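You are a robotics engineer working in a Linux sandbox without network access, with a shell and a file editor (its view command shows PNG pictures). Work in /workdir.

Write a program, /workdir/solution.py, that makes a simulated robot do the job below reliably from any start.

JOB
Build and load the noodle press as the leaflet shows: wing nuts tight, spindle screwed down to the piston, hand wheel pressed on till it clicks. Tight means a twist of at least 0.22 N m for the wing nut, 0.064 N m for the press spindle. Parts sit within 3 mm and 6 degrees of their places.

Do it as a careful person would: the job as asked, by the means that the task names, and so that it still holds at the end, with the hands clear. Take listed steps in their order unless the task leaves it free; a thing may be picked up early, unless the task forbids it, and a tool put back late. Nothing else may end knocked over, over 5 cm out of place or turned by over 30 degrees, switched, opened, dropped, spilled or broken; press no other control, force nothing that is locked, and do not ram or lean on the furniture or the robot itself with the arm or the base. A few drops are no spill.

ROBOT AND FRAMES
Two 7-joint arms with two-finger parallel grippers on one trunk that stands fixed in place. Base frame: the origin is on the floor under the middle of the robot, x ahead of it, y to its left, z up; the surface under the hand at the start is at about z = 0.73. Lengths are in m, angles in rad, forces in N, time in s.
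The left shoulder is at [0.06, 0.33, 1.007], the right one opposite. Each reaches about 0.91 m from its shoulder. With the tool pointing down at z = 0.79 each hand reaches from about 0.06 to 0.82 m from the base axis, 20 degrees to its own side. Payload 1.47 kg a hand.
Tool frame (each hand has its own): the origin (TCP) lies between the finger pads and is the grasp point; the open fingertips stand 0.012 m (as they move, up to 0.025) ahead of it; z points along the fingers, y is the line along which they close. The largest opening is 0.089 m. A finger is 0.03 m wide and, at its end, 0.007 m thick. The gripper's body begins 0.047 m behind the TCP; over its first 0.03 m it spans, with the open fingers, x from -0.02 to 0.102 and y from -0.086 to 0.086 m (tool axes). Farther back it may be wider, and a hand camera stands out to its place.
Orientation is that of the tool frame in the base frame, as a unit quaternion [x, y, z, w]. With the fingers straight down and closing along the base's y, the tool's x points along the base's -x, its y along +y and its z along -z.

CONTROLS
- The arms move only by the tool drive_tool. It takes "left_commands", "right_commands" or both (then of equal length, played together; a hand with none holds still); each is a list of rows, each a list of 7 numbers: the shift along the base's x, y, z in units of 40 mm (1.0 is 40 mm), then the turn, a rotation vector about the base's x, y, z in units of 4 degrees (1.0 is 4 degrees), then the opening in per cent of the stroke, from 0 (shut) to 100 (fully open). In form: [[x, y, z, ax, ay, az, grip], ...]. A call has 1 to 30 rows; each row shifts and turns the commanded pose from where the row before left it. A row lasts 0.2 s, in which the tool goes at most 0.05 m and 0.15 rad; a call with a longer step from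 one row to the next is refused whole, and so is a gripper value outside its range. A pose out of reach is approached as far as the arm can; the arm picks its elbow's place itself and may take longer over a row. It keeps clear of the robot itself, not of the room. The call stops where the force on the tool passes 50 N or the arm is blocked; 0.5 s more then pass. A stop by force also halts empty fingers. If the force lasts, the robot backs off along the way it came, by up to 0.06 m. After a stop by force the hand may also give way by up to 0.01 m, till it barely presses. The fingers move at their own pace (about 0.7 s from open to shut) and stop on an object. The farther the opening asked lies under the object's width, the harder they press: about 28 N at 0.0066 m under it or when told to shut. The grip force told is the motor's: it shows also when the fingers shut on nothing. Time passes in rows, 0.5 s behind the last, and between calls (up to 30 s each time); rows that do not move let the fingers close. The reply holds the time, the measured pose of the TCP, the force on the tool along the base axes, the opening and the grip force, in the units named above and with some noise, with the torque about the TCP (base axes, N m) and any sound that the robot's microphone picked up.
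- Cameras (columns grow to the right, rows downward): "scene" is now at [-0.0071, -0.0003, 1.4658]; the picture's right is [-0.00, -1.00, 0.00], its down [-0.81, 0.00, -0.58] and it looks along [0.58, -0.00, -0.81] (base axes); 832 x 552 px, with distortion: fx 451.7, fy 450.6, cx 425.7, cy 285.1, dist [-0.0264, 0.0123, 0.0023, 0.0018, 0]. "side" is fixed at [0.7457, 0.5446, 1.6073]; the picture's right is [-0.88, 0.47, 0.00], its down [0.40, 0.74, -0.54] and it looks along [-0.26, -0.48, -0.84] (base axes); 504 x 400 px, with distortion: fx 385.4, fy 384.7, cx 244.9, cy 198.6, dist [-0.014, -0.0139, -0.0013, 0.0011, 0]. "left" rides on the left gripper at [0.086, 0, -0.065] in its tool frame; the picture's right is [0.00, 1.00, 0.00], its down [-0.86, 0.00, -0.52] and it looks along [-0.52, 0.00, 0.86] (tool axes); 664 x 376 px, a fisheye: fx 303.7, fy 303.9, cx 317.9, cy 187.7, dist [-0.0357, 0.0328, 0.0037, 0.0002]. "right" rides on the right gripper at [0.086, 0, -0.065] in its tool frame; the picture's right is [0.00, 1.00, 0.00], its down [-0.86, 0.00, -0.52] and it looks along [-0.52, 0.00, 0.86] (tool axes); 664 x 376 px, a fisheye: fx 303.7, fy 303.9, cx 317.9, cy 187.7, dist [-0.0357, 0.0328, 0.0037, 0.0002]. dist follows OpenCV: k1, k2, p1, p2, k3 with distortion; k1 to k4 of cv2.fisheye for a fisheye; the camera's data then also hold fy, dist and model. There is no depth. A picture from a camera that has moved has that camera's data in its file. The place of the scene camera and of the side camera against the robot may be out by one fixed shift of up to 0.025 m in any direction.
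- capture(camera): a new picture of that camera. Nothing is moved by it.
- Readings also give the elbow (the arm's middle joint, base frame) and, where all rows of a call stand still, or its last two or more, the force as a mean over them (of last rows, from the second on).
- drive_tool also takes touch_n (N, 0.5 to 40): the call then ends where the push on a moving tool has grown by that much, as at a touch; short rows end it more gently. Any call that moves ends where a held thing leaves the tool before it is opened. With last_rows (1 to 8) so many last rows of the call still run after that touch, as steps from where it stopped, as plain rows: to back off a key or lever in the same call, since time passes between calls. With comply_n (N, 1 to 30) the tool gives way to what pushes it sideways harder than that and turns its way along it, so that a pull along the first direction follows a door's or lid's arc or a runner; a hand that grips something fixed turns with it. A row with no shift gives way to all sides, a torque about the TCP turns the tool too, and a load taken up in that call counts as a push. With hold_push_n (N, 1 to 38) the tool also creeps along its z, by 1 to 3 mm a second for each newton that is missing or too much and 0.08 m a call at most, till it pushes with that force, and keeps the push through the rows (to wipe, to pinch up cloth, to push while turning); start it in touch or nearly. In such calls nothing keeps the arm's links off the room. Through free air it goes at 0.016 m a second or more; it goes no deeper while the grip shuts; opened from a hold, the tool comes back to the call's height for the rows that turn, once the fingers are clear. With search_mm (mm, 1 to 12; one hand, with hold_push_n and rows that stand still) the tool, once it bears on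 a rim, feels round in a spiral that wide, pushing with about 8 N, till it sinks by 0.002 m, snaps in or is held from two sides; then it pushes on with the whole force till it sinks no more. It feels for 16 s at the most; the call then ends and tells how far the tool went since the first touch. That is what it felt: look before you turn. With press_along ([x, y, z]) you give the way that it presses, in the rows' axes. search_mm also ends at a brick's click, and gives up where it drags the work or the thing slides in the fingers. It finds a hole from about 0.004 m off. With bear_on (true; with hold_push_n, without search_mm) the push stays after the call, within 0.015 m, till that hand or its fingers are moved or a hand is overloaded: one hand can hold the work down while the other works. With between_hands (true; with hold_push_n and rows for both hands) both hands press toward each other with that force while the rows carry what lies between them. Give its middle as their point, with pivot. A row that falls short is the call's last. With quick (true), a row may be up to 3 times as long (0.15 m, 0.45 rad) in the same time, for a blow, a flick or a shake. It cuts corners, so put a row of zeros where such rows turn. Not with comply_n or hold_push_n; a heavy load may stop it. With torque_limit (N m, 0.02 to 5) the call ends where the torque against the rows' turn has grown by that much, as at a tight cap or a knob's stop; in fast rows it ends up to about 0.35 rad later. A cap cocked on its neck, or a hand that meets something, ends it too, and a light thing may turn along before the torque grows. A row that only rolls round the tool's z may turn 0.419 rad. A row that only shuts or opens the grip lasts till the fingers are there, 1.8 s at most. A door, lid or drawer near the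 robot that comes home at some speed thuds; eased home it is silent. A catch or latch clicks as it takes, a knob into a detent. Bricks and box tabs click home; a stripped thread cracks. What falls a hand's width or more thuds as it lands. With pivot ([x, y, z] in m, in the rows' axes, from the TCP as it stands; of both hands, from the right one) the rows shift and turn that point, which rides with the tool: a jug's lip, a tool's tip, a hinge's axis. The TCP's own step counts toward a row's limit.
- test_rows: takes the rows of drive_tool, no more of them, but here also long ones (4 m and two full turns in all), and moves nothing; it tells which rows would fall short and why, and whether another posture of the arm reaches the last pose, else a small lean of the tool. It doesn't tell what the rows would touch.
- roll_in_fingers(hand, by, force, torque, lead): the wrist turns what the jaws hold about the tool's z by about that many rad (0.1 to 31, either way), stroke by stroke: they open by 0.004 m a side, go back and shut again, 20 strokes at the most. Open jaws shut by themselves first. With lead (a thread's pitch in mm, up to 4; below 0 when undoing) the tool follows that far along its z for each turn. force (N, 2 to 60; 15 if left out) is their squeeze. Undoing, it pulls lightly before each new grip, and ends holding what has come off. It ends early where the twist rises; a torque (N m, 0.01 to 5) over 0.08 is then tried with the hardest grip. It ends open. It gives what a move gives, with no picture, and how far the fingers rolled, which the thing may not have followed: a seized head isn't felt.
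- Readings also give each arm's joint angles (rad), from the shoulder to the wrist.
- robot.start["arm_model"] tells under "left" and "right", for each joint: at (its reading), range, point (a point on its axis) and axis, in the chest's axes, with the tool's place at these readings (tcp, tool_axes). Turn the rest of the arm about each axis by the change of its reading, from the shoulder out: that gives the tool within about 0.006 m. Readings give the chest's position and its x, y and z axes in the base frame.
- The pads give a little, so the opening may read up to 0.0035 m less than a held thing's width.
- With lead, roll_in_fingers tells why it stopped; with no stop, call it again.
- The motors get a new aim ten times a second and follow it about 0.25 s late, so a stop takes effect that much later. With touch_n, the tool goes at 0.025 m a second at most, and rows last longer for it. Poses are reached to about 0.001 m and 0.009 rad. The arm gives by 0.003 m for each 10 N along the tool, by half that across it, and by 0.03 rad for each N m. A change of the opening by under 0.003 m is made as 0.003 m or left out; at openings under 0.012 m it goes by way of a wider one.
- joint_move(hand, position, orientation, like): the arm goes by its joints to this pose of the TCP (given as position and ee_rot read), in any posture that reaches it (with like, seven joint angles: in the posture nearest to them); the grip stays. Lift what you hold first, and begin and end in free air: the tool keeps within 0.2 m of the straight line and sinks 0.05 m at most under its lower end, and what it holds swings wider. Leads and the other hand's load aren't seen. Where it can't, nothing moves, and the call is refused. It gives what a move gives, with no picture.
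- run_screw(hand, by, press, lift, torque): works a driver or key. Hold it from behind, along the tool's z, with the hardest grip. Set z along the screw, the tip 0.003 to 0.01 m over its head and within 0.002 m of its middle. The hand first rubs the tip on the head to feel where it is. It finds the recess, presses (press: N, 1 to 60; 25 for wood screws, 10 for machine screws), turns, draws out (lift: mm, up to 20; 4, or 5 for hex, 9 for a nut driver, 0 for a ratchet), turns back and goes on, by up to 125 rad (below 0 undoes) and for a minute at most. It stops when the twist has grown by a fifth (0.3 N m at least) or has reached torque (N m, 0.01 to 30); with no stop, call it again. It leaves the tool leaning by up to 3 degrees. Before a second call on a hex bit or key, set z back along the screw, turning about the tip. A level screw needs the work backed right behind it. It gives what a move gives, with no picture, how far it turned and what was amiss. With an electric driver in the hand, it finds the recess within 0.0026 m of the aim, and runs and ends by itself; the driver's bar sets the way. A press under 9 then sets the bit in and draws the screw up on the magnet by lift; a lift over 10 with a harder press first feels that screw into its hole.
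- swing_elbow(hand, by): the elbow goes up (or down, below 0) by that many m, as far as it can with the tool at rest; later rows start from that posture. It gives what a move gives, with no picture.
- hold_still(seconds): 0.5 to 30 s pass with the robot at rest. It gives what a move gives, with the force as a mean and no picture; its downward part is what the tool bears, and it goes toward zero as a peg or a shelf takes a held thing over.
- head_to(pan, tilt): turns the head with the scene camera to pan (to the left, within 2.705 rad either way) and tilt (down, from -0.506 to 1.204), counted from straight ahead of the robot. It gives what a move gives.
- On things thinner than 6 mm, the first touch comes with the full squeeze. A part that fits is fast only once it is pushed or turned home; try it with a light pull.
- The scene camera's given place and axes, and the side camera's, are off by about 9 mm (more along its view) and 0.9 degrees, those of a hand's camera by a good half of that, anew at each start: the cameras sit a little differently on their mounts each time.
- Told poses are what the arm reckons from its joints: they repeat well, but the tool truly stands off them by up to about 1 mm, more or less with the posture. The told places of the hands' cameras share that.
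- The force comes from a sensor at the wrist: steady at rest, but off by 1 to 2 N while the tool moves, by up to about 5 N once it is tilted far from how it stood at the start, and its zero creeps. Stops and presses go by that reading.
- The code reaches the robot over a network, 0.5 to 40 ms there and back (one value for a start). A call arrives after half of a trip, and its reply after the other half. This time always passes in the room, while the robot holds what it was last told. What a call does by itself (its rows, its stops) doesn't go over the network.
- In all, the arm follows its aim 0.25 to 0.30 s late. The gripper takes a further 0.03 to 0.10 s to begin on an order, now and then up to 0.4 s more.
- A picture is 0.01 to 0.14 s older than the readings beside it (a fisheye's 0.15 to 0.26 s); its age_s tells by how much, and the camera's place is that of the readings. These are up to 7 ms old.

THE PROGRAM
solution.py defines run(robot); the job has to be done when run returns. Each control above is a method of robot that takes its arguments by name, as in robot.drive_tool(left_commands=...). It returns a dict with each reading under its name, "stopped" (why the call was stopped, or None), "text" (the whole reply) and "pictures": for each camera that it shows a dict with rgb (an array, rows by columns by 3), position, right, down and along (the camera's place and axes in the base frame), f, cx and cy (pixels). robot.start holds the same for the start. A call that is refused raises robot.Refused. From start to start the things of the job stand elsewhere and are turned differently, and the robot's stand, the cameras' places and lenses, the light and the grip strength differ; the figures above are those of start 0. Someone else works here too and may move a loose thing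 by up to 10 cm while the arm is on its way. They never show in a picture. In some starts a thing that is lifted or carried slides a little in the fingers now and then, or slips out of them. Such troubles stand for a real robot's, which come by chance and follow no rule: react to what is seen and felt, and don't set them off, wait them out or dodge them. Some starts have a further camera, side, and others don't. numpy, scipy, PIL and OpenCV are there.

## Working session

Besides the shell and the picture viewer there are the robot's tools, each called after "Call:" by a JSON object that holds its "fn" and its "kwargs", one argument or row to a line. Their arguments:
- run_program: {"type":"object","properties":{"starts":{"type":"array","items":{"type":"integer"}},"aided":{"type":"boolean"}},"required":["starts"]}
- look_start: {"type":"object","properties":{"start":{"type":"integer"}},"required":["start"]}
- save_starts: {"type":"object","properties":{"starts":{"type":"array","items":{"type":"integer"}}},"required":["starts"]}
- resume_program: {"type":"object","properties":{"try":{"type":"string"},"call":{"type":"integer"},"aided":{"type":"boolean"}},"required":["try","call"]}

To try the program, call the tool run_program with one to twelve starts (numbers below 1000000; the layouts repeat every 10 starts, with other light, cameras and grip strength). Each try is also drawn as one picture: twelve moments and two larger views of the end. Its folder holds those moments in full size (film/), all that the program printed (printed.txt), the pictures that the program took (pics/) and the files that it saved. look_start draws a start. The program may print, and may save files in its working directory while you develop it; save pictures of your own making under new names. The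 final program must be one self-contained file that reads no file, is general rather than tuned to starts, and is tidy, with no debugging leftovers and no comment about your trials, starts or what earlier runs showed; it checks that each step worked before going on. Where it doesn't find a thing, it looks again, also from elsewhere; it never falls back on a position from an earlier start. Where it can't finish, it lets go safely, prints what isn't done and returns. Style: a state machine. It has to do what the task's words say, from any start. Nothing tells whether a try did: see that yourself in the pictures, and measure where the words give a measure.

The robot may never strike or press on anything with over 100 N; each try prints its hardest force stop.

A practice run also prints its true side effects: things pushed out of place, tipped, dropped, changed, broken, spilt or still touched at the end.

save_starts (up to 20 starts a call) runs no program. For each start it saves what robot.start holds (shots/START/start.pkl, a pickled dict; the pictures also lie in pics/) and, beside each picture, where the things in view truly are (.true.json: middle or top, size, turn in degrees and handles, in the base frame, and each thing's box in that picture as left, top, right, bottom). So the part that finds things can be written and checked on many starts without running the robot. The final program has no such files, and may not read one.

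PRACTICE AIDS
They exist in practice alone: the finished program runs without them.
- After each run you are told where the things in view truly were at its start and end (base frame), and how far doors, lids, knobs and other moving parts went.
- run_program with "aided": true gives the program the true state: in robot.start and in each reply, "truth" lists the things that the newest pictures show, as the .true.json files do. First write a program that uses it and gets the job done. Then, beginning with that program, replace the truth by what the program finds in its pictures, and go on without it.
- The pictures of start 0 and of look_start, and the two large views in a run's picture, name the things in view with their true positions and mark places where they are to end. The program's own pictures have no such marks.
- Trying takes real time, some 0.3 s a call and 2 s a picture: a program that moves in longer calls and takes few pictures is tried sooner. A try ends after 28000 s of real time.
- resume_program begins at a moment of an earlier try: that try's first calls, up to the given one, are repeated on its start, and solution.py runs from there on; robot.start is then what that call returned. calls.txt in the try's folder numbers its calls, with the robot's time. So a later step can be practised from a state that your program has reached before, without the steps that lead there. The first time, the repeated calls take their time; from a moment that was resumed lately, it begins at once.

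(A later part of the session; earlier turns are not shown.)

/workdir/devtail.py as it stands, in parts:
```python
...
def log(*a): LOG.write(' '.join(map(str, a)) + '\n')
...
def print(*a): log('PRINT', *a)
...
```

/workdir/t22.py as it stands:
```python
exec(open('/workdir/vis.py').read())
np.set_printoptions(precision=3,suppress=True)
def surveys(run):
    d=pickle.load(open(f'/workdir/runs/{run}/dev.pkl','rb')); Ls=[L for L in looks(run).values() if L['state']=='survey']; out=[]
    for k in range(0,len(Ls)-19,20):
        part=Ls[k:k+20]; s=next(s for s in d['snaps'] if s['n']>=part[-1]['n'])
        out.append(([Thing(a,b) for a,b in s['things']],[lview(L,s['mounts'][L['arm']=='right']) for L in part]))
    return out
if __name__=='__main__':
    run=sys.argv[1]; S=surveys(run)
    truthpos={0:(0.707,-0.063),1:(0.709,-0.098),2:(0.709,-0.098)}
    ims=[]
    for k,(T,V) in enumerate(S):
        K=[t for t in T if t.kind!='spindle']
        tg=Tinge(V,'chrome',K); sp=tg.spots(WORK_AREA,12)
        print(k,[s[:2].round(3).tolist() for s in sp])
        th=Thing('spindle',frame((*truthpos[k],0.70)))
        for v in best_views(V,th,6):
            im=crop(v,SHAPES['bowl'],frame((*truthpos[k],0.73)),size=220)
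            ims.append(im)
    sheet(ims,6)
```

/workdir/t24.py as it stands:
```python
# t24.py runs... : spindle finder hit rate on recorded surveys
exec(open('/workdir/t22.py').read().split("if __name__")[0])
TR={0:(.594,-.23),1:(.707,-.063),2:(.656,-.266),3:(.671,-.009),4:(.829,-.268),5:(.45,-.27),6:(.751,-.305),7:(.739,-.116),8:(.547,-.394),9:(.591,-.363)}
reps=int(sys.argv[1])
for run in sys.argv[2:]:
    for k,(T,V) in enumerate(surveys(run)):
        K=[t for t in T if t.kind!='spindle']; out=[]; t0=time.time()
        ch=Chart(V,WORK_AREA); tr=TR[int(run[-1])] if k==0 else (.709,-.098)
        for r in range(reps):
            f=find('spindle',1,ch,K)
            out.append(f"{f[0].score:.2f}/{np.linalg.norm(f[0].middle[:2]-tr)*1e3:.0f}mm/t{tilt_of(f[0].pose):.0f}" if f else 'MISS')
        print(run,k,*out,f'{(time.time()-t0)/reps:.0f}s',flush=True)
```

```bash
cd /workdir && export OMP_NUM_THREADS=1 OPENBLAS_NUM_THREADS=1; cat > sc.py <<'E'
# sc.py runs : first fit score per state and kind
import sys,re,glob,collections,numpy as np
S=collections.defaultdict(list)
for r in sys.argv[1:]:
  for f in glob.glob(f'runs/{r}_start*/log.txt'):
    st=None;seen=set()
    for l in open(f,errors='ignore'):
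        m=re.match(r'(\w+) \[\d+\] ([a-z ]+) #',l)
        if m: st=m[1]; seen=set(); kind=m[2]; continue
        m=re.match(r'    fit ([a-z ]+) ([\d.]+)',l)
        if m and st in('approach','take','check','align'):
            key=(st,m[1] if st!='align' else m[1]+'<'+kind)
            if key not in seen: S[key].append(float(m[2]))
            elif st=='check' and m[1]=='wing nut': S[key][-1]=max(S[key][-1],float(m[2]))
            seen.add(key)
for k in sorted(S): print(k,len(S[k]),np.sort(S[k])[:6].round(2).tolist(),'med',np.median(S[k]).round(2))
E
python3 sc.py 021 024; (python3 t24.py 1 024_start40 024_start42 024_start44 024_start45 021_start30 021_start32 021_start34 & python3 t24.py 1 024_start47 024_start48 024_start49 021_start35 021_start37 021_start38 021_start39; wait) 2>&1
```

```text
('align', 'barrel<dough') 20 [0.53, 0.63, 0.63, 0.65, 0.66, 0.67] med 0.68
('align', 'barrel<piston') 21 [0.63, 0.63, 0.63, 0.63, 0.63, 0.63] med 0.65
('align', 'base<barrel') 20 [0.55, 0.56, 0.58, 0.59, 0.59, 0.59] med 0.63
('align', 'base<black die') 20 [0.58, 0.59, 0.59, 0.6, 0.6, 0.6] med 0.63
('align', 'base<bowl') 20 [0.5, 0.51, 0.52, 0.52, 0.53, 0.53] med 0.56
('align', 'base<brass die') 20 [0.55, 0.55, 0.57, 0.58, 0.59, 0.6] med 0.63
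('align', 'base<bridge') 20 [0.64, 0.69, 0.7, 0.73, 0.74, 0.74] med 0.78
('align', 'base<copper die') 20 [0.51, 0.53, 0.54, 0.54, 0.55, 0.55] med 0.58
('align', 'base<dough') 20 [0.49, 0.58, 0.59, 0.59, 0.6, 0.6] med 0.63
('align', 'base<long pillar') 41 [0.39, 0.57, 0.59, 0.59, 0.59, 0.6] med 0.66
('align', 'base<piston') 21 [0.59, 0.59, 0.59, 0.59, 0.6, 0.6] med 0.62
('align', 'base<seal') 20 [0.57, 0.59, 0.6, 0.61, 0.62, 0.62] med 0.64
('align', 'base<short pillar') 40 [0.59, 0.63, 0.64, 0.64, 0.64, 0.65] med 0.69
('align', 'base<sieve') 20 [0.52, 0.57, 0.6, 0.6, 0.61, 0.61] med 0.64
('align', 'base<spindle') 19 [0.0, 0.0, 0.0, 0.0, 0.0, 0.0] med 0.54
('align', 'base<wheel') 19 [0.57, 0.59, 0.6, 0.6, 0.61, 0.62] med 0.64
('align', 'base<wing nut') 39 [0.56, 0.56, 0.57, 0.57, 0.59, 0.6] med 0.64
('align', 'base<yoke') 20 [0.69, 0.69, 0.71, 0.72, 0.73, 0.74] med 0.75
('align', 'bowl<sieve') 20 [0.48, 0.5, 0.5, 0.51, 0.51, 0.52] med 0.55
('align', 'brass die<barrel') 20 [0.51, 0.53, 0.55, 0.56, 0.57, 0.58] med 0.59
('align', 'brass die<seal') 20 [0.53, 0.57, 0.58, 0.58, 0.58, 0.59] med 0.6
('align', 'bridge<spindle') 19 [0.34, 0.37, 0.38, 0.4, 0.43, 0.45] med 0.54
('align', 'spindle<wheel') 19 [0.42, 0.44, 0.45, 0.45, 0.45, 0.46] med 0.48
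('align', 'yoke<brass die') 20 [0.56, 0.56, 0.58, 0.59, 0.59, 0.59] med 0.62
('approach', 'barrel') 20 [0.54, 0.54, 0.54, 0.56, 0.57, 0.57] med 0.59
('approach', 'black die') 21 [0.51, 0.51, 0.52, 0.52, 0.53, 0.53] med 0.55
('approach', 'bowl') 23 [0.58, 0.66, 0.68, 0.69, 0.71, 0.71] med 0.72
('approach', 'brass die') 21 [0.63, 0.63, 0.63, 0.64, 0.64, 0.65] med 0.66
('approach', 'bridge') 42 [0.49, 0.5, 0.51, 0.52, 0.52, 0.53] med 0.58
('approach', 'copper die') 23 [0.52, 0.53, 0.54, 0.54, 0.54, 0.55] med 0.58
('approach', 'dough') 21 [0.35, 0.38, 0.39, 0.4, 0.4, 0.44] med 0.49
('approach', 'long pillar') 42 [0.53, 0.54, 0.55, 0.61, 0.61, 0.61] med 0.74
('approach', 'piston') 22 [0.47, 0.48, 0.51, 0.51, 0.52, 0.52] med 0.56
('approach', 'seal') 22 [0.58, 0.59, 0.67, 0.7, 0.71, 0.72] med 0.74
('approach', 'short pillar') 40 [0.51, 0.52, 0.55, 0.56, 0.58, 0.58] med 0.66
('approach', 'sieve') 20 [0.48, 0.5, 0.51, 0.52, 0.52, 0.52] med 0.56
('approach', 'spindle') 49 [0.16, 0.35, 0.36, 0.38, 0.4, 0.4] med 0.51
('approach', 'wheel') 20 [0.48, 0.55, 0.56, 0.56, 0.59, 0.6] med 0.62
('approach', 'wing nut') 53 [0.5, 0.52, 0.52, 0.53, 0.53, 0.54] med 0.59
('approach', 'yoke') 22 [0.51, 0.51, 0.51, 0.52, 0.52, 0.54] med 0.56
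('check', 'barrel') 20 [0.54, 0.55, 0.57, 0.58, 0.59, 0.6] med 0.64
('check', 'black die') 20 [0.39, 0.39, 0.4, 0.4, 0.41, 0.42] med 0.43
('check', 'bowl') 20 [0.46, 0.5, 0.5, 0.55, 0.56, 0.57] med 0.62
('check', 'brass die') 20 [0.6, 0.6, 0.62, 0.62, 0.62, 0.63] med 0.64
('check', 'bridge') 40 [0.46, 0.46, 0.47, 0.49, 0.5, 0.51] med 0.62
('check', 'copper die') 20 [0.55, 0.57, 0.57, 0.57, 0.59, 0.59] med 0.62
('check', 'dough') 20 [0.54, 0.63, 0.63, 0.64, 0.64, 0.64] med 0.68
('check', 'long pillar') 40 [0.42, 0.46, 0.46, 0.48, 0.52, 0.53] med 0.67
('check', 'piston') 21 [0.39, 0.52, 0.56, 0.56, 0.57, 0.57] med 0.6
('check', 'seal') 2 [0.31, 0.67] med 0.49
('check', 'short pillar') 40 [0.0, 0.0, 0.0, 0.0, 0.0, 0.0] med 0.52
('check', 'sieve') 20 [0.45, 0.54, 0.54, 0.55, 0.55, 0.56] med 0.6
('check', 'spindle') 42 [0.14, 0.34, 0.35, 0.36, 0.43, 0.45] med 0.53
('check', 'wheel') 20 [0.46, 0.46, 0.49, 0.49, 0.52, 0.52] med 0.56
('check', 'wing nut') 50 [0.08, 0.2, 0.35, 0.36, 0.36, 0.37] med 0.41
('check', 'yoke') 20 [0.57, 0.6, 0.61, 0.61, 0.61, 0.62] med 0.64
('take', 'barrel') 20 [0.42, 0.44, 0.47, 0.48, 0.5, 0.5] med 0.52
('take', 'black die') 21 [0.02, 0.41, 0.43, 0.44, 0.46, 0.46] med 0.49
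('take', 'bowl') 22 [0.03, 0.03, 0.52, 0.56, 0.58, 0.58] med 0.64
('take', 'brass die') 21 [0.53, 0.53, 0.54, 0.55, 0.56, 0.56] med 0.59
('take', 'bridge') 42 [0.37, 0.41, 0.43, 0.45, 0.45, 0.46] med 0.5
('take', 'copper die') 22 [0.01, 0.02, 0.43, 0.47, 0.48, 0.52] med 0.55
('take', 'dough') 21 [0.36, 0.4, 0.41, 0.42, 0.43, 0.44] med 0.46
('take', 'long pillar') 42 [0.5, 0.51, 0.52, 0.52, 0.52, 0.52] med 0.65
('take', 'piston') 22 [0.03, 0.35, 0.35, 0.36, 0.37, 0.37] med 0.41
('take', 'seal') 22 [0.47, 0.53, 0.53, 0.54, 0.55, 0.55] med 0.57
('take', 'short pillar') 40 [0.33, 0.38, 0.42, 0.42, 0.44, 0.45] med 0.53
('take', 'sieve') 20 [0.36, 0.37, 0.39, 0.4, 0.44, 0.45] med 0.46
('take', 'spindle') 46 [0.34, 0.35, 0.36, 0.37, 0.37, 0.38] med 0.51
('take', 'wheel') 20 [0.51, 0.52, 0.52, 0.53, 0.54, 0.55] med 0.6
('take', 'wing nut') 53 [0.01, 0.35, 0.46, 0.46, 0.46, 0.46] med 0.52
('take', 'yoke') 20 [0.3, 0.37, 0.44, 0.44, 0.44, 0.47] med 0.51
024_start40 0 0.39/1mm/t81 10s
024_start47 0 0.40/1mm/t82 10s
024_start42 0 0.37/1mm/t84 9s
024_start48 0 0.39/1mm/t81 9s
024_start49 0 0.43/1mm/t81 9s
024_start44 0 0.37/1mm/t81 9s
021_start35 0 0.35/0mm/t81 9s
024_start45 0 0.35/0mm/t82 9s
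021_start37 0 0.40/1mm/t83 9s
021_start30 0 0.42/0mm/t82 9s
021_start38 0 0.44/0mm/t81 9s
021_start32 0 0.33/1mm/t84 9s
021_start39 0 0.44/0mm/t80 9s
021_start34 0 0.36/0mm/t80 10s
```

```bash
cd /workdir && n=$(grep -an "^choose \[12\]" runs/024_start49/log.txt | head -1 | cut -d: -f1); m=$(grep -an "^choose \[14\]" runs/024_start49/log.txt | head -1 | cut -d: -f1); sed -n "${n},${m}p" runs/024_start49/log.txt | grep -av "capture" | sed 's/stopped in row [0-9]* (.* hand): the force on the tool changed.*/TOUCH/' | cut -c1-175 | awk '/^search/{s=1} /^choose/{s=0} !(s && /^  #/)' | head -170
```

```text
choose [12] long pillar #355
  PLAN long pillar F left cost 1.1 (0.1 0.0 1.0) w 0.0246 lean -0/-0 tip [ 0.  0. 30.] drop 0.006 | sw0 r-3 s0.460 b0.80 | sw0 r-4 s0.514 b0.92 cpu 9.4
approach [12] long pillar #355
  #356 t753  l n17  [0.5836, 0.216, 0.8552] F [0.3, 0.1, 0.46] T [-0.01, 0.01, -0.03] w 0.0464 0.1 q [-17  23  32 -16   8] 
    fit long pillar 0.71 d [-0.2  -0.12  0.  ] rot [0. 0. 0.] at [0.583, 0.2158, 0.73]
take [12] long pillar #357
  #358 t754  l n5  [0.583, 0.2161, 0.8301] F [0.49, 0.02, 0.46] T [-0.01, 0.05, -0.01] w 0.0464 0.1 q [-16  25  31 -17   9] 
  #359 t757  l n10 {'touch_n': 3.5} [0.5831, 0.2155, 0.7848] F [0.3, 0.1, 0.7] T [-0.02, 0.04, -0.02] w 0.0464 0.0 q [-14  30  28 -21  11] 
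  #360 t758  l n4  [0.5832, 0.2156, 0.785] F [0.31, -0.01, 0.65] T [-0.01, 0.03, -0.02] w 0.0464 0.1 q [-14  30  28 -21  11] 
    truth-belief [0.9 1.2 0. ]
    fit long pillar 0.68 d [-0.27  0.13  0.  ] rot [0. 0. 0.] at [0.5827, 0.216, 0.73]
  #362 t760  l n3  [0.5832, 0.2162, 0.7849] F [0.26, -0.12, 0.79] T [0.01, 0.04, -0.02] w 0.0235 27.8 q [-14  30  28 -20  11] 
    truth-belief [ 0.2  0.1 -0. ]
    inhand long pillar 0.0015 0.57 d [-0.86  0.55  0.07] rot [ 0.   -1.39 -0.  ]
carry [12] long pillar #363
  #364 t762  l n8  [0.5832, 0.216, 0.8207] F [0.43, -0.13, 0.3] T [0.02, 0.06, -0.02] w 0.0235 28.3 q [-15  26  30 -17   9] 
  #365 t764  l n14  [0.5679, 0.1474, 0.9386] F [-0.1, 0.2, 0.6] T [-0.02, -0.03, -0.02] w 0.0 22.4 q [-12  17  36 -11   4] stopped in row 7 (left hand): the held thing left th
  TROUBLE stopped in row 7 (left hand): the held thing left the tool; the commanded pose is now the measured one
PRINT long pillar: stopped in row 7 (left hand): the held thing left the tool; the commanded pose is now the measured one
recover [12] long pillar #365
  #366 t765  l n3  [0.568, 0.1473, 0.9385] F [0.23, 0.24, 0.67] T [-0.04, 0.01, -0.01] w 0.0 23.1 q [-12  17  36 -11   4] 
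  #367 t767  l n3  [0.568, 0.1473, 0.9386] F [0.25, 0.27, 0.68] T [-0.04, 0.03, -0.02] w 0.0467 0.0 q [-12  17  36 -11   4] 
  #368 t769  l n7  [0.5678, 0.1474, 0.9883] F [0.3, 0.2, 0.3] T [-0.03, 0.04, -0.01] w 0.0467 0.0 q [-12  15  36  -9   3] 
  #369 t769 swing_elbow l n0 {'hand': 'left', 'by': 0.4} [0.5679, 0.1473, 0.9885] F [0.2, 0.0, 0.4] T [-0.01, 0.01, -0.02] w 0.0467 0.0 q [-12  15  36  -9   3]  left hand out 
search [12] long pillar #369
    fit long pillar 0.10 d [2.21 5.29 0.  ] rot [0. 0. 0.] at [0.5695, 0.152, 0.73]
    fit long pillar 0.10 d [ 4.58  5.06 -5.3 ] rot [-1.23 -4.64  0.03] at [0.5719, 0.1517, 0.7247]
  found [('long pillar', '', [0.57, 0.127, 0.75], 105)] cpu 8.1
choose [12] long pillar #381
  PLAN long pillar F left cost 1.5 (0.0 0.4 1.0) w 0.0246 lean 60/-0 tip [-7. -0. 38.] drop 0.0 | sw45 r-91 s0.445 b0.84 | sw60 r78 s0.507 b0.99 cpu 0.5
approach [12] long pillar #381
  #382 t808  l n30  [0.5681, 0.1943, 0.8759] F [0.2, 0.4, 0.5] T [0.0, 0.02, -0.04] w 0.0473 0.0 q [-26  20  30  36 -77] 
  #383 t811  l n12  [0.5708, 0.1938, 0.8082] F [0.34, 0.4, 0.48] T [0.04, -0.03, -0.04] w 0.0467 0.0 q [ -32   33   35   39 -122] 
    fit long pillar 0.75 d [-0.08  1.22  2.45] rot [-4.55  0.12 -0.12] at [0.5688, 0.0944, 0.7614]
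take [12] long pillar #384
  #385 t812  l n5  [0.5716, 0.1803, 0.7868] F [0.14, 0.42, 0.53] T [0.01, -0.02, -0.05] w 0.0467 0.0 q [ -32   39   36   41 -126] 
  #386 t815  l n10 {'touch_n': 3.5} [0.5708, 0.1468, 0.7584] F [0.2, 0.6, 0.5] T [-0.01, -0.01, -0.06] w 0.0473 0.1 q [ -29   43   37   42 -127] 
  #387 t816  l n4  [0.5708, 0.147, 0.7585] F [0.14, 0.58, 0.45] T [-0.02, -0.02, -0.06] w 0.0473 0.1 q [ -29   43   37   42 -127] 
    truth-belief [0.2 0.6 0.2]
    fit long pillar 0.68 d [0.1  0.38 0.7 ] rot [ 0.63 -0.01 -0.02] at [0.5689, 0.0948, 0.7621]
  #389 t818  l n4  [0.5705, 0.1469, 0.7595] F [0.06, 0.6, 0.62] T [-0.02, -0.03, -0.03] w 0.0473 0.1 q [ -28   43   37   42 -126] 
  #390 t819  l n3  [0.5704, 0.1469, 0.7595] F [-0.01, 0.61, 0.64] T [-0.02, -0.04, -0.04] w 0.0249 28.4 q [ -28   43   37   42 -126] 
    truth-belief [0.1 0.1 0.1]
    inhand long pillar 0.0015 0.71 d [ 0.61  0.63 -0.75] rot [ 0.    0.62 -0.  ]
carry [12] long pillar #391
  #392 t822  l n12  [0.5703, 0.1467, 0.8243] F [-0.08, 0.53, 0.34] T [-0.02, -0.01, -0.04] w 0.0249 28.1 q [ -31   34   39   43 -122] 
  #393 t829  l n30  [0.5762, 0.0625, 0.9994] F [0.1, 0.6, 0.5] T [0.04, -0.05, -0.03] w 0.0249 27.8 q [-14  26  26  51  58] 
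  #394 t830  l n6  [0.5759, 0.0586, 1.0027] F [-0.02, 0.59, 0.62] T [0.02, -0.06, -0.04] w 0.0249 27.9 q [-13  26  25  51  65] 
    truth-belief [-0.8  0.3 -0.5]
  #396 t833  l n8  [0.5831, 0.0882, 0.9879] F [-0.07, 0.81, 0.62] T [0.05, -0.06, -0.01] w 0.0249 27.8 q [-15  28  24  50  63] 
    truth-belief [-0.9 -0.3 -0.7]
align [12] long pillar #397
    inhand long pillar 0.0015 0.65 d [-0.6  -0.12  1.39] rot [ 0.   -2.12  0.  ]
    inhand long pillar 0.008 0.65 d [-0.6  -0.13  1.39] rot [ 0.   -2.12  0.  ]
    fit base 0.39 d [ 0.86 -2.73  0.  ] rot [0.   0.   0.05] at [0.568, -0.0231, 0.73]
insert [12] long pillar #397
  #398 t834  l n5  [0.5845, 0.0855, 0.9629] F [0.13, 0.58, 0.43] T [0.01, -0.04, -0.03] w 0.0249 28.3 q [-14  30  24  50  61] 
  #399 t837  l n30 {'touch_n': 3.5} [0.5847, 0.0852, 0.9573] F [0.5, 0.7, 1.4] T [0.01, -0.07, -0.05] w 0.0249 27.4 q [-14  30  24  50  61] TOUCH
  #400 t838  l n4  [0.5847, 0.0863, 0.9629] F [0.11, 0.61, 0.66] T [0.03, -0.05, -0.04] w 0.0249 27.6 q [-14  30  24  50  61] 
  #401 t840  l n30 {'touch_n': 3.5} [0.5849, 0.0862, 0.957] F [0.4, 0.3, 1.7] T [0.07, -0.06, -0.05] w 0.0249 27.8 q [-14  30  24  50  60] TOUCH
  #402 t842  l n4  [0.585, 0.0853, 0.9627] F [0.09, 0.73, 0.59] T [0.0, -0.05, -0.03] w 0.0249 28.2 q [-14  30  24  50  61] 
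  #403 t844  l n30 {'touch_n': 3.5} [0.5853, 0.0854, 0.957] F [0.4, 0.4, 1.7] T [0.06, -0.07, -0.04] w 0.0249 27.9 q [-14  30  24  50  61] TOUCH
  #404 t846  l n4  [0.5859, 0.0854, 0.9631] F [0.07, 0.73, 0.79] T [0.05, -0.05, -0.03] w 0.0249 27.9 q [-14  30  24  50  61] 
  #405 t848  l n30 {'touch_n': 3.5} [0.5861, 0.0855, 0.9571] F [0.4, 0.5, 1.5] T [0.03, -0.06, -0.04] w 0.0249 28.0 q [-14  31  23  50  61] TOUCH
    truth-belief [-0.8 -0.4 -1. ]
    inhand long pillar 0.0015 0.62 d [-0.64 -0.03  0.9 ] rot [ 0.   -1.54  0.  ]
    inhand long pillar 0.008 0.62 d [-0.64 -0.03  0.89] rot [-0.   -1.54 -0.  ]
  #407 t849  l n4  [0.5868, 0.0842, 0.9628] F [0.05, 0.92, 0.68] T [0.01, -0.05, -0.02] w 0.0249 27.7 q [-14  30  23  50  61] 
  #408 t852  l n30 {'touch_n': 3.5} [0.587, 0.084, 0.9573] F [0.2, 0.3, 1.3] T [0.02, -0.05, -0.02] w 0.0249 28.3 q [-14  31  23  50  61] TOUCH
  #409 t853  l n4  [0.5871, 0.0832, 0.9628] F [-0.04, 0.75, 0.49] T [0.0, -0.06, -0.02] w 0.0249 28.1 q [-14  30  24  50  61] 
  #410 t856  l n30 {'touch_n': 3.5} [0.5873, 0.0837, 0.9571] F [0.5, 0.5, 1.3] T [0.01, -0.06, -0.05] w 0.0249 28.1 q [-14  31  23  50  61] TOUCH
  #411 t857  l n4  [0.5886, 0.0828, 0.9632] F [0.21, 0.71, 0.71] T [0.04, -0.03, -0.05] w 0.0249 27.6 q [-13  31  23  50  62] 
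  #412 t859  l n30 {'touch_n': 3.5} [0.5877, 0.0828, 0.9572] F [0.5, 0.6, 1.4] T [0.01, -0.03, -0.07] w 0.0249 27.9 q [-13  31  23  50  61] TOUCH
  #413 t860  l n4  [0.5887, 0.082, 0.9631] F [0.05, 0.75, 0.49] T [-0.01, -0.04, -0.02] w 0.0249 28.0 q [-13  31  23  50  62] 
  #414 t863  l n30 {'touch_n': 3.5} [0.5889, 0.082, 0.9573] F [0.3, 0.5, 1.0] T [-0.01, -0.04, -0.06] w 0.0249 27.9 q [-13  31  23  50  61] TOUCH
    truth-belief [-0.7 -0.1 -0.1]
    inhand long pillar 0.0015 0.62 d [-0.59 -0.06  0.53] rot [ 0.   -1.06  0.  ]
    inhand long pillar 0.008 0.62 d [-0.54 -0.06  0.48] rot [-0.   -0.97 -0.  ]
  #416 t864  l n4  [0.5877, 0.0818, 0.9625] F [0.16, 0.65, 0.64] T [0.03, -0.05, -0.04] w 0.0249 28.3 q [-13  30  23  50  61] 
  #417 t867  l n30 {'touch_n': 3.5} [0.5877, 0.0818, 0.9571] F [0.4, 0.4, 1.5] T [0.03, -0.05, -0.04] w 0.0249 27.7 q [-13  31  23  50  60] TOUCH
  #418 t868  l n4  [0.5885, 0.0824, 0.9631] F [0.05, 0.56, 0.73] T [0.05, -0.04, -0.05] w 0.0249 27.7 q [-13  30  23  50  62] 
  #419 t871  l n30 {'touch_n': 3.5} [0.5884, 0.0823, 0.9572] F [0.5, 0.6, 1.1] T [0.01, -0.03, -0.08] w 0.0249 27.8 q [-13  31  23  50  61] TOUCH
  #420 t872  l n4  [0.5884, 0.0836, 0.9628] F [0.22, 0.45, 0.7] T [0.06, -0.04, -0.06] w 0.0249 27.4 q [-13  31  23  50  61] 
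  #421 t874  l n30 {'touch_n': 3.5} [0.5885, 0.0834, 0.9573] F [0.5, 0.5, 1.2] T [0.01, -0.04, -0.07] w 0.0249 27.4 q [-13  31  23  50  61] TOUCH
  #422 t876  l n4  [0.5878, 0.0849, 0.9629] F [0.33, 0.65, 0.7] T [0.05, -0.05, -0.03] w 0.0249 27.8 q [-13  30  23  50  61] 
  #423 t878  l n30 {'touch_n': 3.5} [0.5879, 0.0851, 0.9572] F [0.4, 0.4, 1.4] T [0.02, -0.03, -0.06] w 0.0249 27.9 q [-13  30  23  50  61] TOUCH
    truth-belief [-0.8 -0.2 -0.9]
    inhand long pillar 0.0015 0.63 d [-0.47 -0.02  0.52] rot [ 0.   -0.97  0.  ]
    inhand long pillar 0.008 0.63 d [-0.52 -0.03  0.57] rot [ 0.   -1.07  0.  ]
  #425 t879  l n4  [0.5889, 0.0814, 0.963] F [0.25, 0.58, 0.56] T [0.0, -0.04, -0.05] w 0.0249 27.9 q [-13  31  23  50  61] 
  #426 t882  l n30 {'touch_n': 3.5} [0.5887, 0.0814, 0.9572] F [0.3, 0.8, 1.5] T [0.02, -0.04, -0.03] w 0.0249 28.1 q [-13  31  23  50  61] TOUCH
  #427 t883  l n4  [0.5881, 0.0842, 0.9629] F [0.25, 0.55, 0.5] T [0.03, -0.03, -0.05] w 0.0249 28.0 q [-13  30  23  50  62] 
  #428 t886  l n30 {'touch_n': 3.5} [0.588, 0.0844, 0.9571] F [0.4, 0.4, 1.4] T [0.01, -0.04, -0.05] w 0.0249 27.7 q [-13  31  23  50  61] TOUCH
  #429 t888  l n8  [0.5877, 0.0846, 0.9768] F [0.2, 0.41, 0.27] T [0.0, -0.02, -0.06] w 0.0249 27.2 q [-13  29  23  50  63] 
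  TROUBLE the part does not go into its seat
PRINT long pillar: the part does not go into its seat
recover [12] long pillar #429
  #430 t889  l n3  [0.5876, 0.0846, 0.9768] F [0.2, 0.41, 0.21] T [-0.01, -0.02, -0.06] w 0.0249 27.9 q [-13  29  23  50  63] 
divert [12] long pillar #430
carry [12] long pillar #430
  #431 t891  l n8  [0.5878, 0.0843, 1.0116] F [0.26, 0.51, 0.26] T [0.0, -0.02, -0.08] w 0.0249 27.8 q [-14  27  23  50  66] 
  #432 t894  l n16  [0.3946, 0.0929, 0.812] F [0.3, 0.5, 0.9] T [0.05, -0.06, -0.04] w 0.0 23.2 q [-13  25  23  51  33] stopped in row 14 (left hand): the held thing left the 
  TROUBLE stopped in row 14 (left hand): the held thing left the tool; the commanded pose is now the measured one
PRINT long pillar: stopped in row 14 (left hand): the held thing left the tool; the commanded pose is now the measured one
recover [12] long pillar #432
  #433 t896  l n3  [0.3946, 0.0928, 0.812] F [0.35, 0.55, 0.88] T [0.06, -0.06, -0.04] w 0.0 22.2 q [-13  25  23  51  33] 
  #434 t897  l n3  [0.3947, 0.0928, 0.812] F [0.34, 0.55, 0.9] T [0.04, -0.05, -0.05] w 0.0467 0.0 q [-13  25  23  51  33] 
  #435 t899  l n7  [0.4167, 0.1307, 0.8375] F [0.2, 0.5, 0.6] T [0.01, -0.05, -0.06] w 0.0467 0.1 q [-16  23  21  46  34] 
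  #436 t900 swing_elbow l n0 {'hand': 'left', 'by': 0.4} [0.4163, 0.1304, 0.8372] F [0.3, 0.4, 0.7] T [0.02, -0.05, -0.06] w 0.0467 0.0 q [-16  23  21  46  34]  left hand out 
search [12] long pillar #436
    fit long pillar 0.00 d [-3.52  0.2   0.  ] rot [0. 0. 0.] at [0.3844, 0.0804, 0.73]
    fit long pillar 0.00 d [-5.84  1.66  3.12] rot [ 6.98 -4.01  0.03] at [0.3821, 0.0818, 0.7331]
  found [('long pillar', '', [0.372, 0.001, 0.742], 90)] cpu 7.5
choose [12] long pillar #449
  PLAN long pillar F left cost 1.6 (0.2 0.5 0.9) w 0.0246 lean 45/-0 tip [ 0.  0. 30.] drop 0.0 | sw45 r-70 s0.292 b0.65 | sw45 r82 s0.501 b0.96 cpu 0.9
approach [12] long pillar #449
  #450 t940  l n19  [0.2999, 0.4999, 1.0993] F [-0.02, 0.17, 0.42] T [-0.01, 0.01, -0.02] w 0.0887 0.1 q [-20 -36 -10  -6   2] 
  #451 t947  l n30  [0.3768, 0.0637, 0.8084] F [-0.1, 0.1, 1.1] T [0.07, -0.04, -0.02] w 0.0461 0.0 q [  44    6  -19   83 -141] 
  #452 t948  l n2  [0.3767, 0.0636, 0.8085] F [-0.04, 0.05, 1.0] T [0.07, -0.03, -0.03] w 0.0461 0.1 q [  44    6  -19   83 -140] 
    fit long pillar 0.64 d [ 0.18  1.14 -3.25] rot [-2.72  0.17  0.12] at [0.3743, 0.037, 0.7386]
take [12] long pillar #453
  #454 t950  l n5  [0.3754, 0.0491, 0.7877] F [-0.08, 0.17, 0.98] T [0.1, -0.03, -0.01] w 0.0461 0.0 q [  44   12  -18   91 -147] 
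  #455 t952  l n10 {'touch_n': 3.5} [0.3731, 0.0153, 0.7579] F [0.0, 0.2, 0.6] T [0.03, -0.02, -0.04] w 0.0461 0.1 q [  46   19  -15   99 -151] 
  #456 t954  l n4  [0.3731, 0.0156, 0.758] F [0.0, 0.19, 0.73] T [0.04, -0.02, -0.04] w 0.0461 0.1 q [  46   19  -15   99 -151] 
    truth-belief [ 1.  -1.2  1.5]
    fit long pillar 0.61 d [ 0.15 -0.27 -0.12] rot [ 0.38 -0.04 -0.2 ] at [0.3745, 0.0368, 0.7385]
  #458 t955  l n3  [0.3731, 0.0155, 0.758] F [0.08, 0.21, 0.73] T [0.04, -0.01, -0.05] w 0.0249 28.0 q [  46   19  -15   99 -151] 
    truth-belief [-0.2 -0.9  1.8]
    inhand long pillar 0.0015 0.62 d [ 0.82  0.85 -0.6 ] rot [-0.    1.69  0.  ]
carry [12] long pillar #459
  #460 t957  l n8  [0.3726, 0.0159, 0.7927] F [0.0, 0.34, 0.56] T [0.02, 0.0, -0.05] w 0.0249 27.7 q [  46   12  -15   94 -145] 
  #461 t964  l n30  [0.5781, 0.0605, 1.0028] F [-0.2, 0.3, 0.8] T [0.05, -0.07, -0.01] w 0.0249 27.7 q [ 36  24 -31  57  66] 
  #462 t965  l n4  [0.5779, 0.0605, 1.0027] F [-0.17, 0.32, 0.76] T [0.05, -0.07, -0.02] w 0.0249 28.0 q [ 36  24 -31  57  66] 
    truth-belief [ 0.2  2.5 -0.9]
  #464 t967  l n8  [0.5856, 0.0901, 0.9875] F [0.18, 0.63, 0.63] T [0.01, -0.04, -0.03] w 0.0249 27.7 q [ 33  25 -31  56  63] 
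    truth-belief [-0.6  1.9 -1.6]
align [12] long pillar #465
    inhand long pillar 0.0015 0.60 d [-0.85 -0.12  1.41] rot [ 0.   -2.67  0.  ]
    inhand long pillar 0.008 0.60 d [-0.85 -0.12  1.41] rot [ 0.   -2.67  0.  ]
    fit base 0.57 d [-0.28  1.48  0.  ] rot [ 0.    0.   -0.15] at [0.5677, -0.0216, 0.73]
insert [12] long pillar #465
  #466 t969  l n5  [0.585, 0.0915, 0.9612] F [0.22, 0.37, 0.58] T [0.02, -0.04, -0.04] w 0.0249 28.0 q [ 33  27 -30  57  60] 
  #467 t976  l n30 {'touch_n': 3.5} [0.5855, 0.0917, 0.9313] F [0.2, 0.4, 0.5] T [0.0, -0.02, -0.05] w 0.0249 28.0 q [ 34  29 -32  59  57] 
  #468 t977  l n2 {'touch_n': 3.5} [0.5852, 0.0914, 0.9301] F [-0.1, 0.3, 0.6] T [0.03, -0.05, -0.03] w 0.0249 28.0 q [ 34  29 -32  60  57] 
  #469 t981  l n20 {'touch_n': 6.0} [0.5851, 0.0909, 0.8582] F [0.1, -0.2, 0.8] T [0.06, -0.04, -0.05] w 0.0249 27.8 q [ 32  35 -29  63  50] 
  #470 t983  l n9 {'touch_n': 5.0} [0.5853, 0.091, 0.855] F [-0.1, 0.0, 1.3] T [0.03, -0.03, -0.03] w 0.0249 27.8 q [ 32  35 -28  63  50] TOUCH
    height long pillar 1.1 drop 0.0 off [ 0.29 -0.38] calls 5 offset [0.33 1.13 0.18]
release [12] long pillar #470
  #471 t985  l n3  [0.5854, 0.091, 0.8551] F [0.02, 0.25, 0.87] T [0.04, -0.03, -0.02] w 0.0339 0.0 q [ 32  35 -28  63  50] 
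  #472 t987  l n10  [0.5943, 0.1254, 0.8907] F [-0.13, 0.33, 0.69] T [0.0, -0.05, -0.02] w 0.0339 0.1 q [ 29  33 -30  60  52] 
check [12] long pillar #472
    truth-belief [-0.3  1.9  0. ]
    fit long pillar 0.69 d [0.37 1.35 0.  ] rot [0. 0. 0.] at [0.5816, 0.0744, 0.806]
choose [12] long pillar #473
choose [13] long pillar #473
  PLAN long pillar F left cost 1.2 (0.1 0.0 1.1) w 0.0246 lean -7/-0 tip [ 0.  0. 36.] drop 0.0 | sw7 r50 s0.350 b0.63 | sw7 r-5 s0.583 b0.93 cpu 6.3
approach [13] long pillar #473
  #474 t998  l n19  [0.4991, 0.3062, 0.8607] F [0.35, -0.26, 0.44] T [0.03, 0.06, -0.01] w 0.0467 0.1 q [ 49   1 -44  -8  56] 
    fit long pillar 0.79 d [ 0.21 -0.2   0.  ] rot [0. 0. 0.] at [0.5085, 0.3145, 0.73]
take [13] long pillar #475
  #476 t1000  l n5  [0.5018, 0.3082, 0.8362] F [0.37, -0.33, 0.11] T [0.03, 0.04, -0.02] w 0.0467 0.2 q [ 48   5 -44  -3  53] 
  #477 t1002  l n11 {'touch_n': 3.5} [0.5062, 0.3121, 0.7908] F [0.4, -0.4, 0.4] T [0.05, 0.07, -0.01] w 0.0467 0.1 q [ 47  15 -42  10  43] 
  #478 t1004  l n4  [0.5062, 0.3122, 0.791] F [0.36, -0.46, 0.46] T [0.06, 0.06, -0.01] w 0.0467 0.0 q [ 47  15 -42  10  43] 
    truth-belief [0.4 0.5 0. ]
    fit long pillar 0.67 d [0.85 0.13 0.  ] rot [0. 0. 0.] at [0.5093, 0.3146, 0.73]
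  #480 t1005  l n3  [0.5062, 0.3122, 0.7909] F [0.36, -0.48, 0.46] T [0.08, 0.08, -0.01] w 0.0241 28.2 q [ 47  15 -42  10  43] 
    truth-belief [-0.  -0.1 -0. ]
    inhand long pillar 0.0015 0.58 d [-0.57  0.64 -0.02] rot [ 0.   -0.77 -0.  ]
carry [13] long pillar #481
  #482 t1008  l n8  [0.5063, 0.3125, 0.8257] F [-0.01, -0.31, 0.2] T [0.03, 0.0, -0.03] w 0.0241 28.2 q [ 51   9 -46   1  49] 
```

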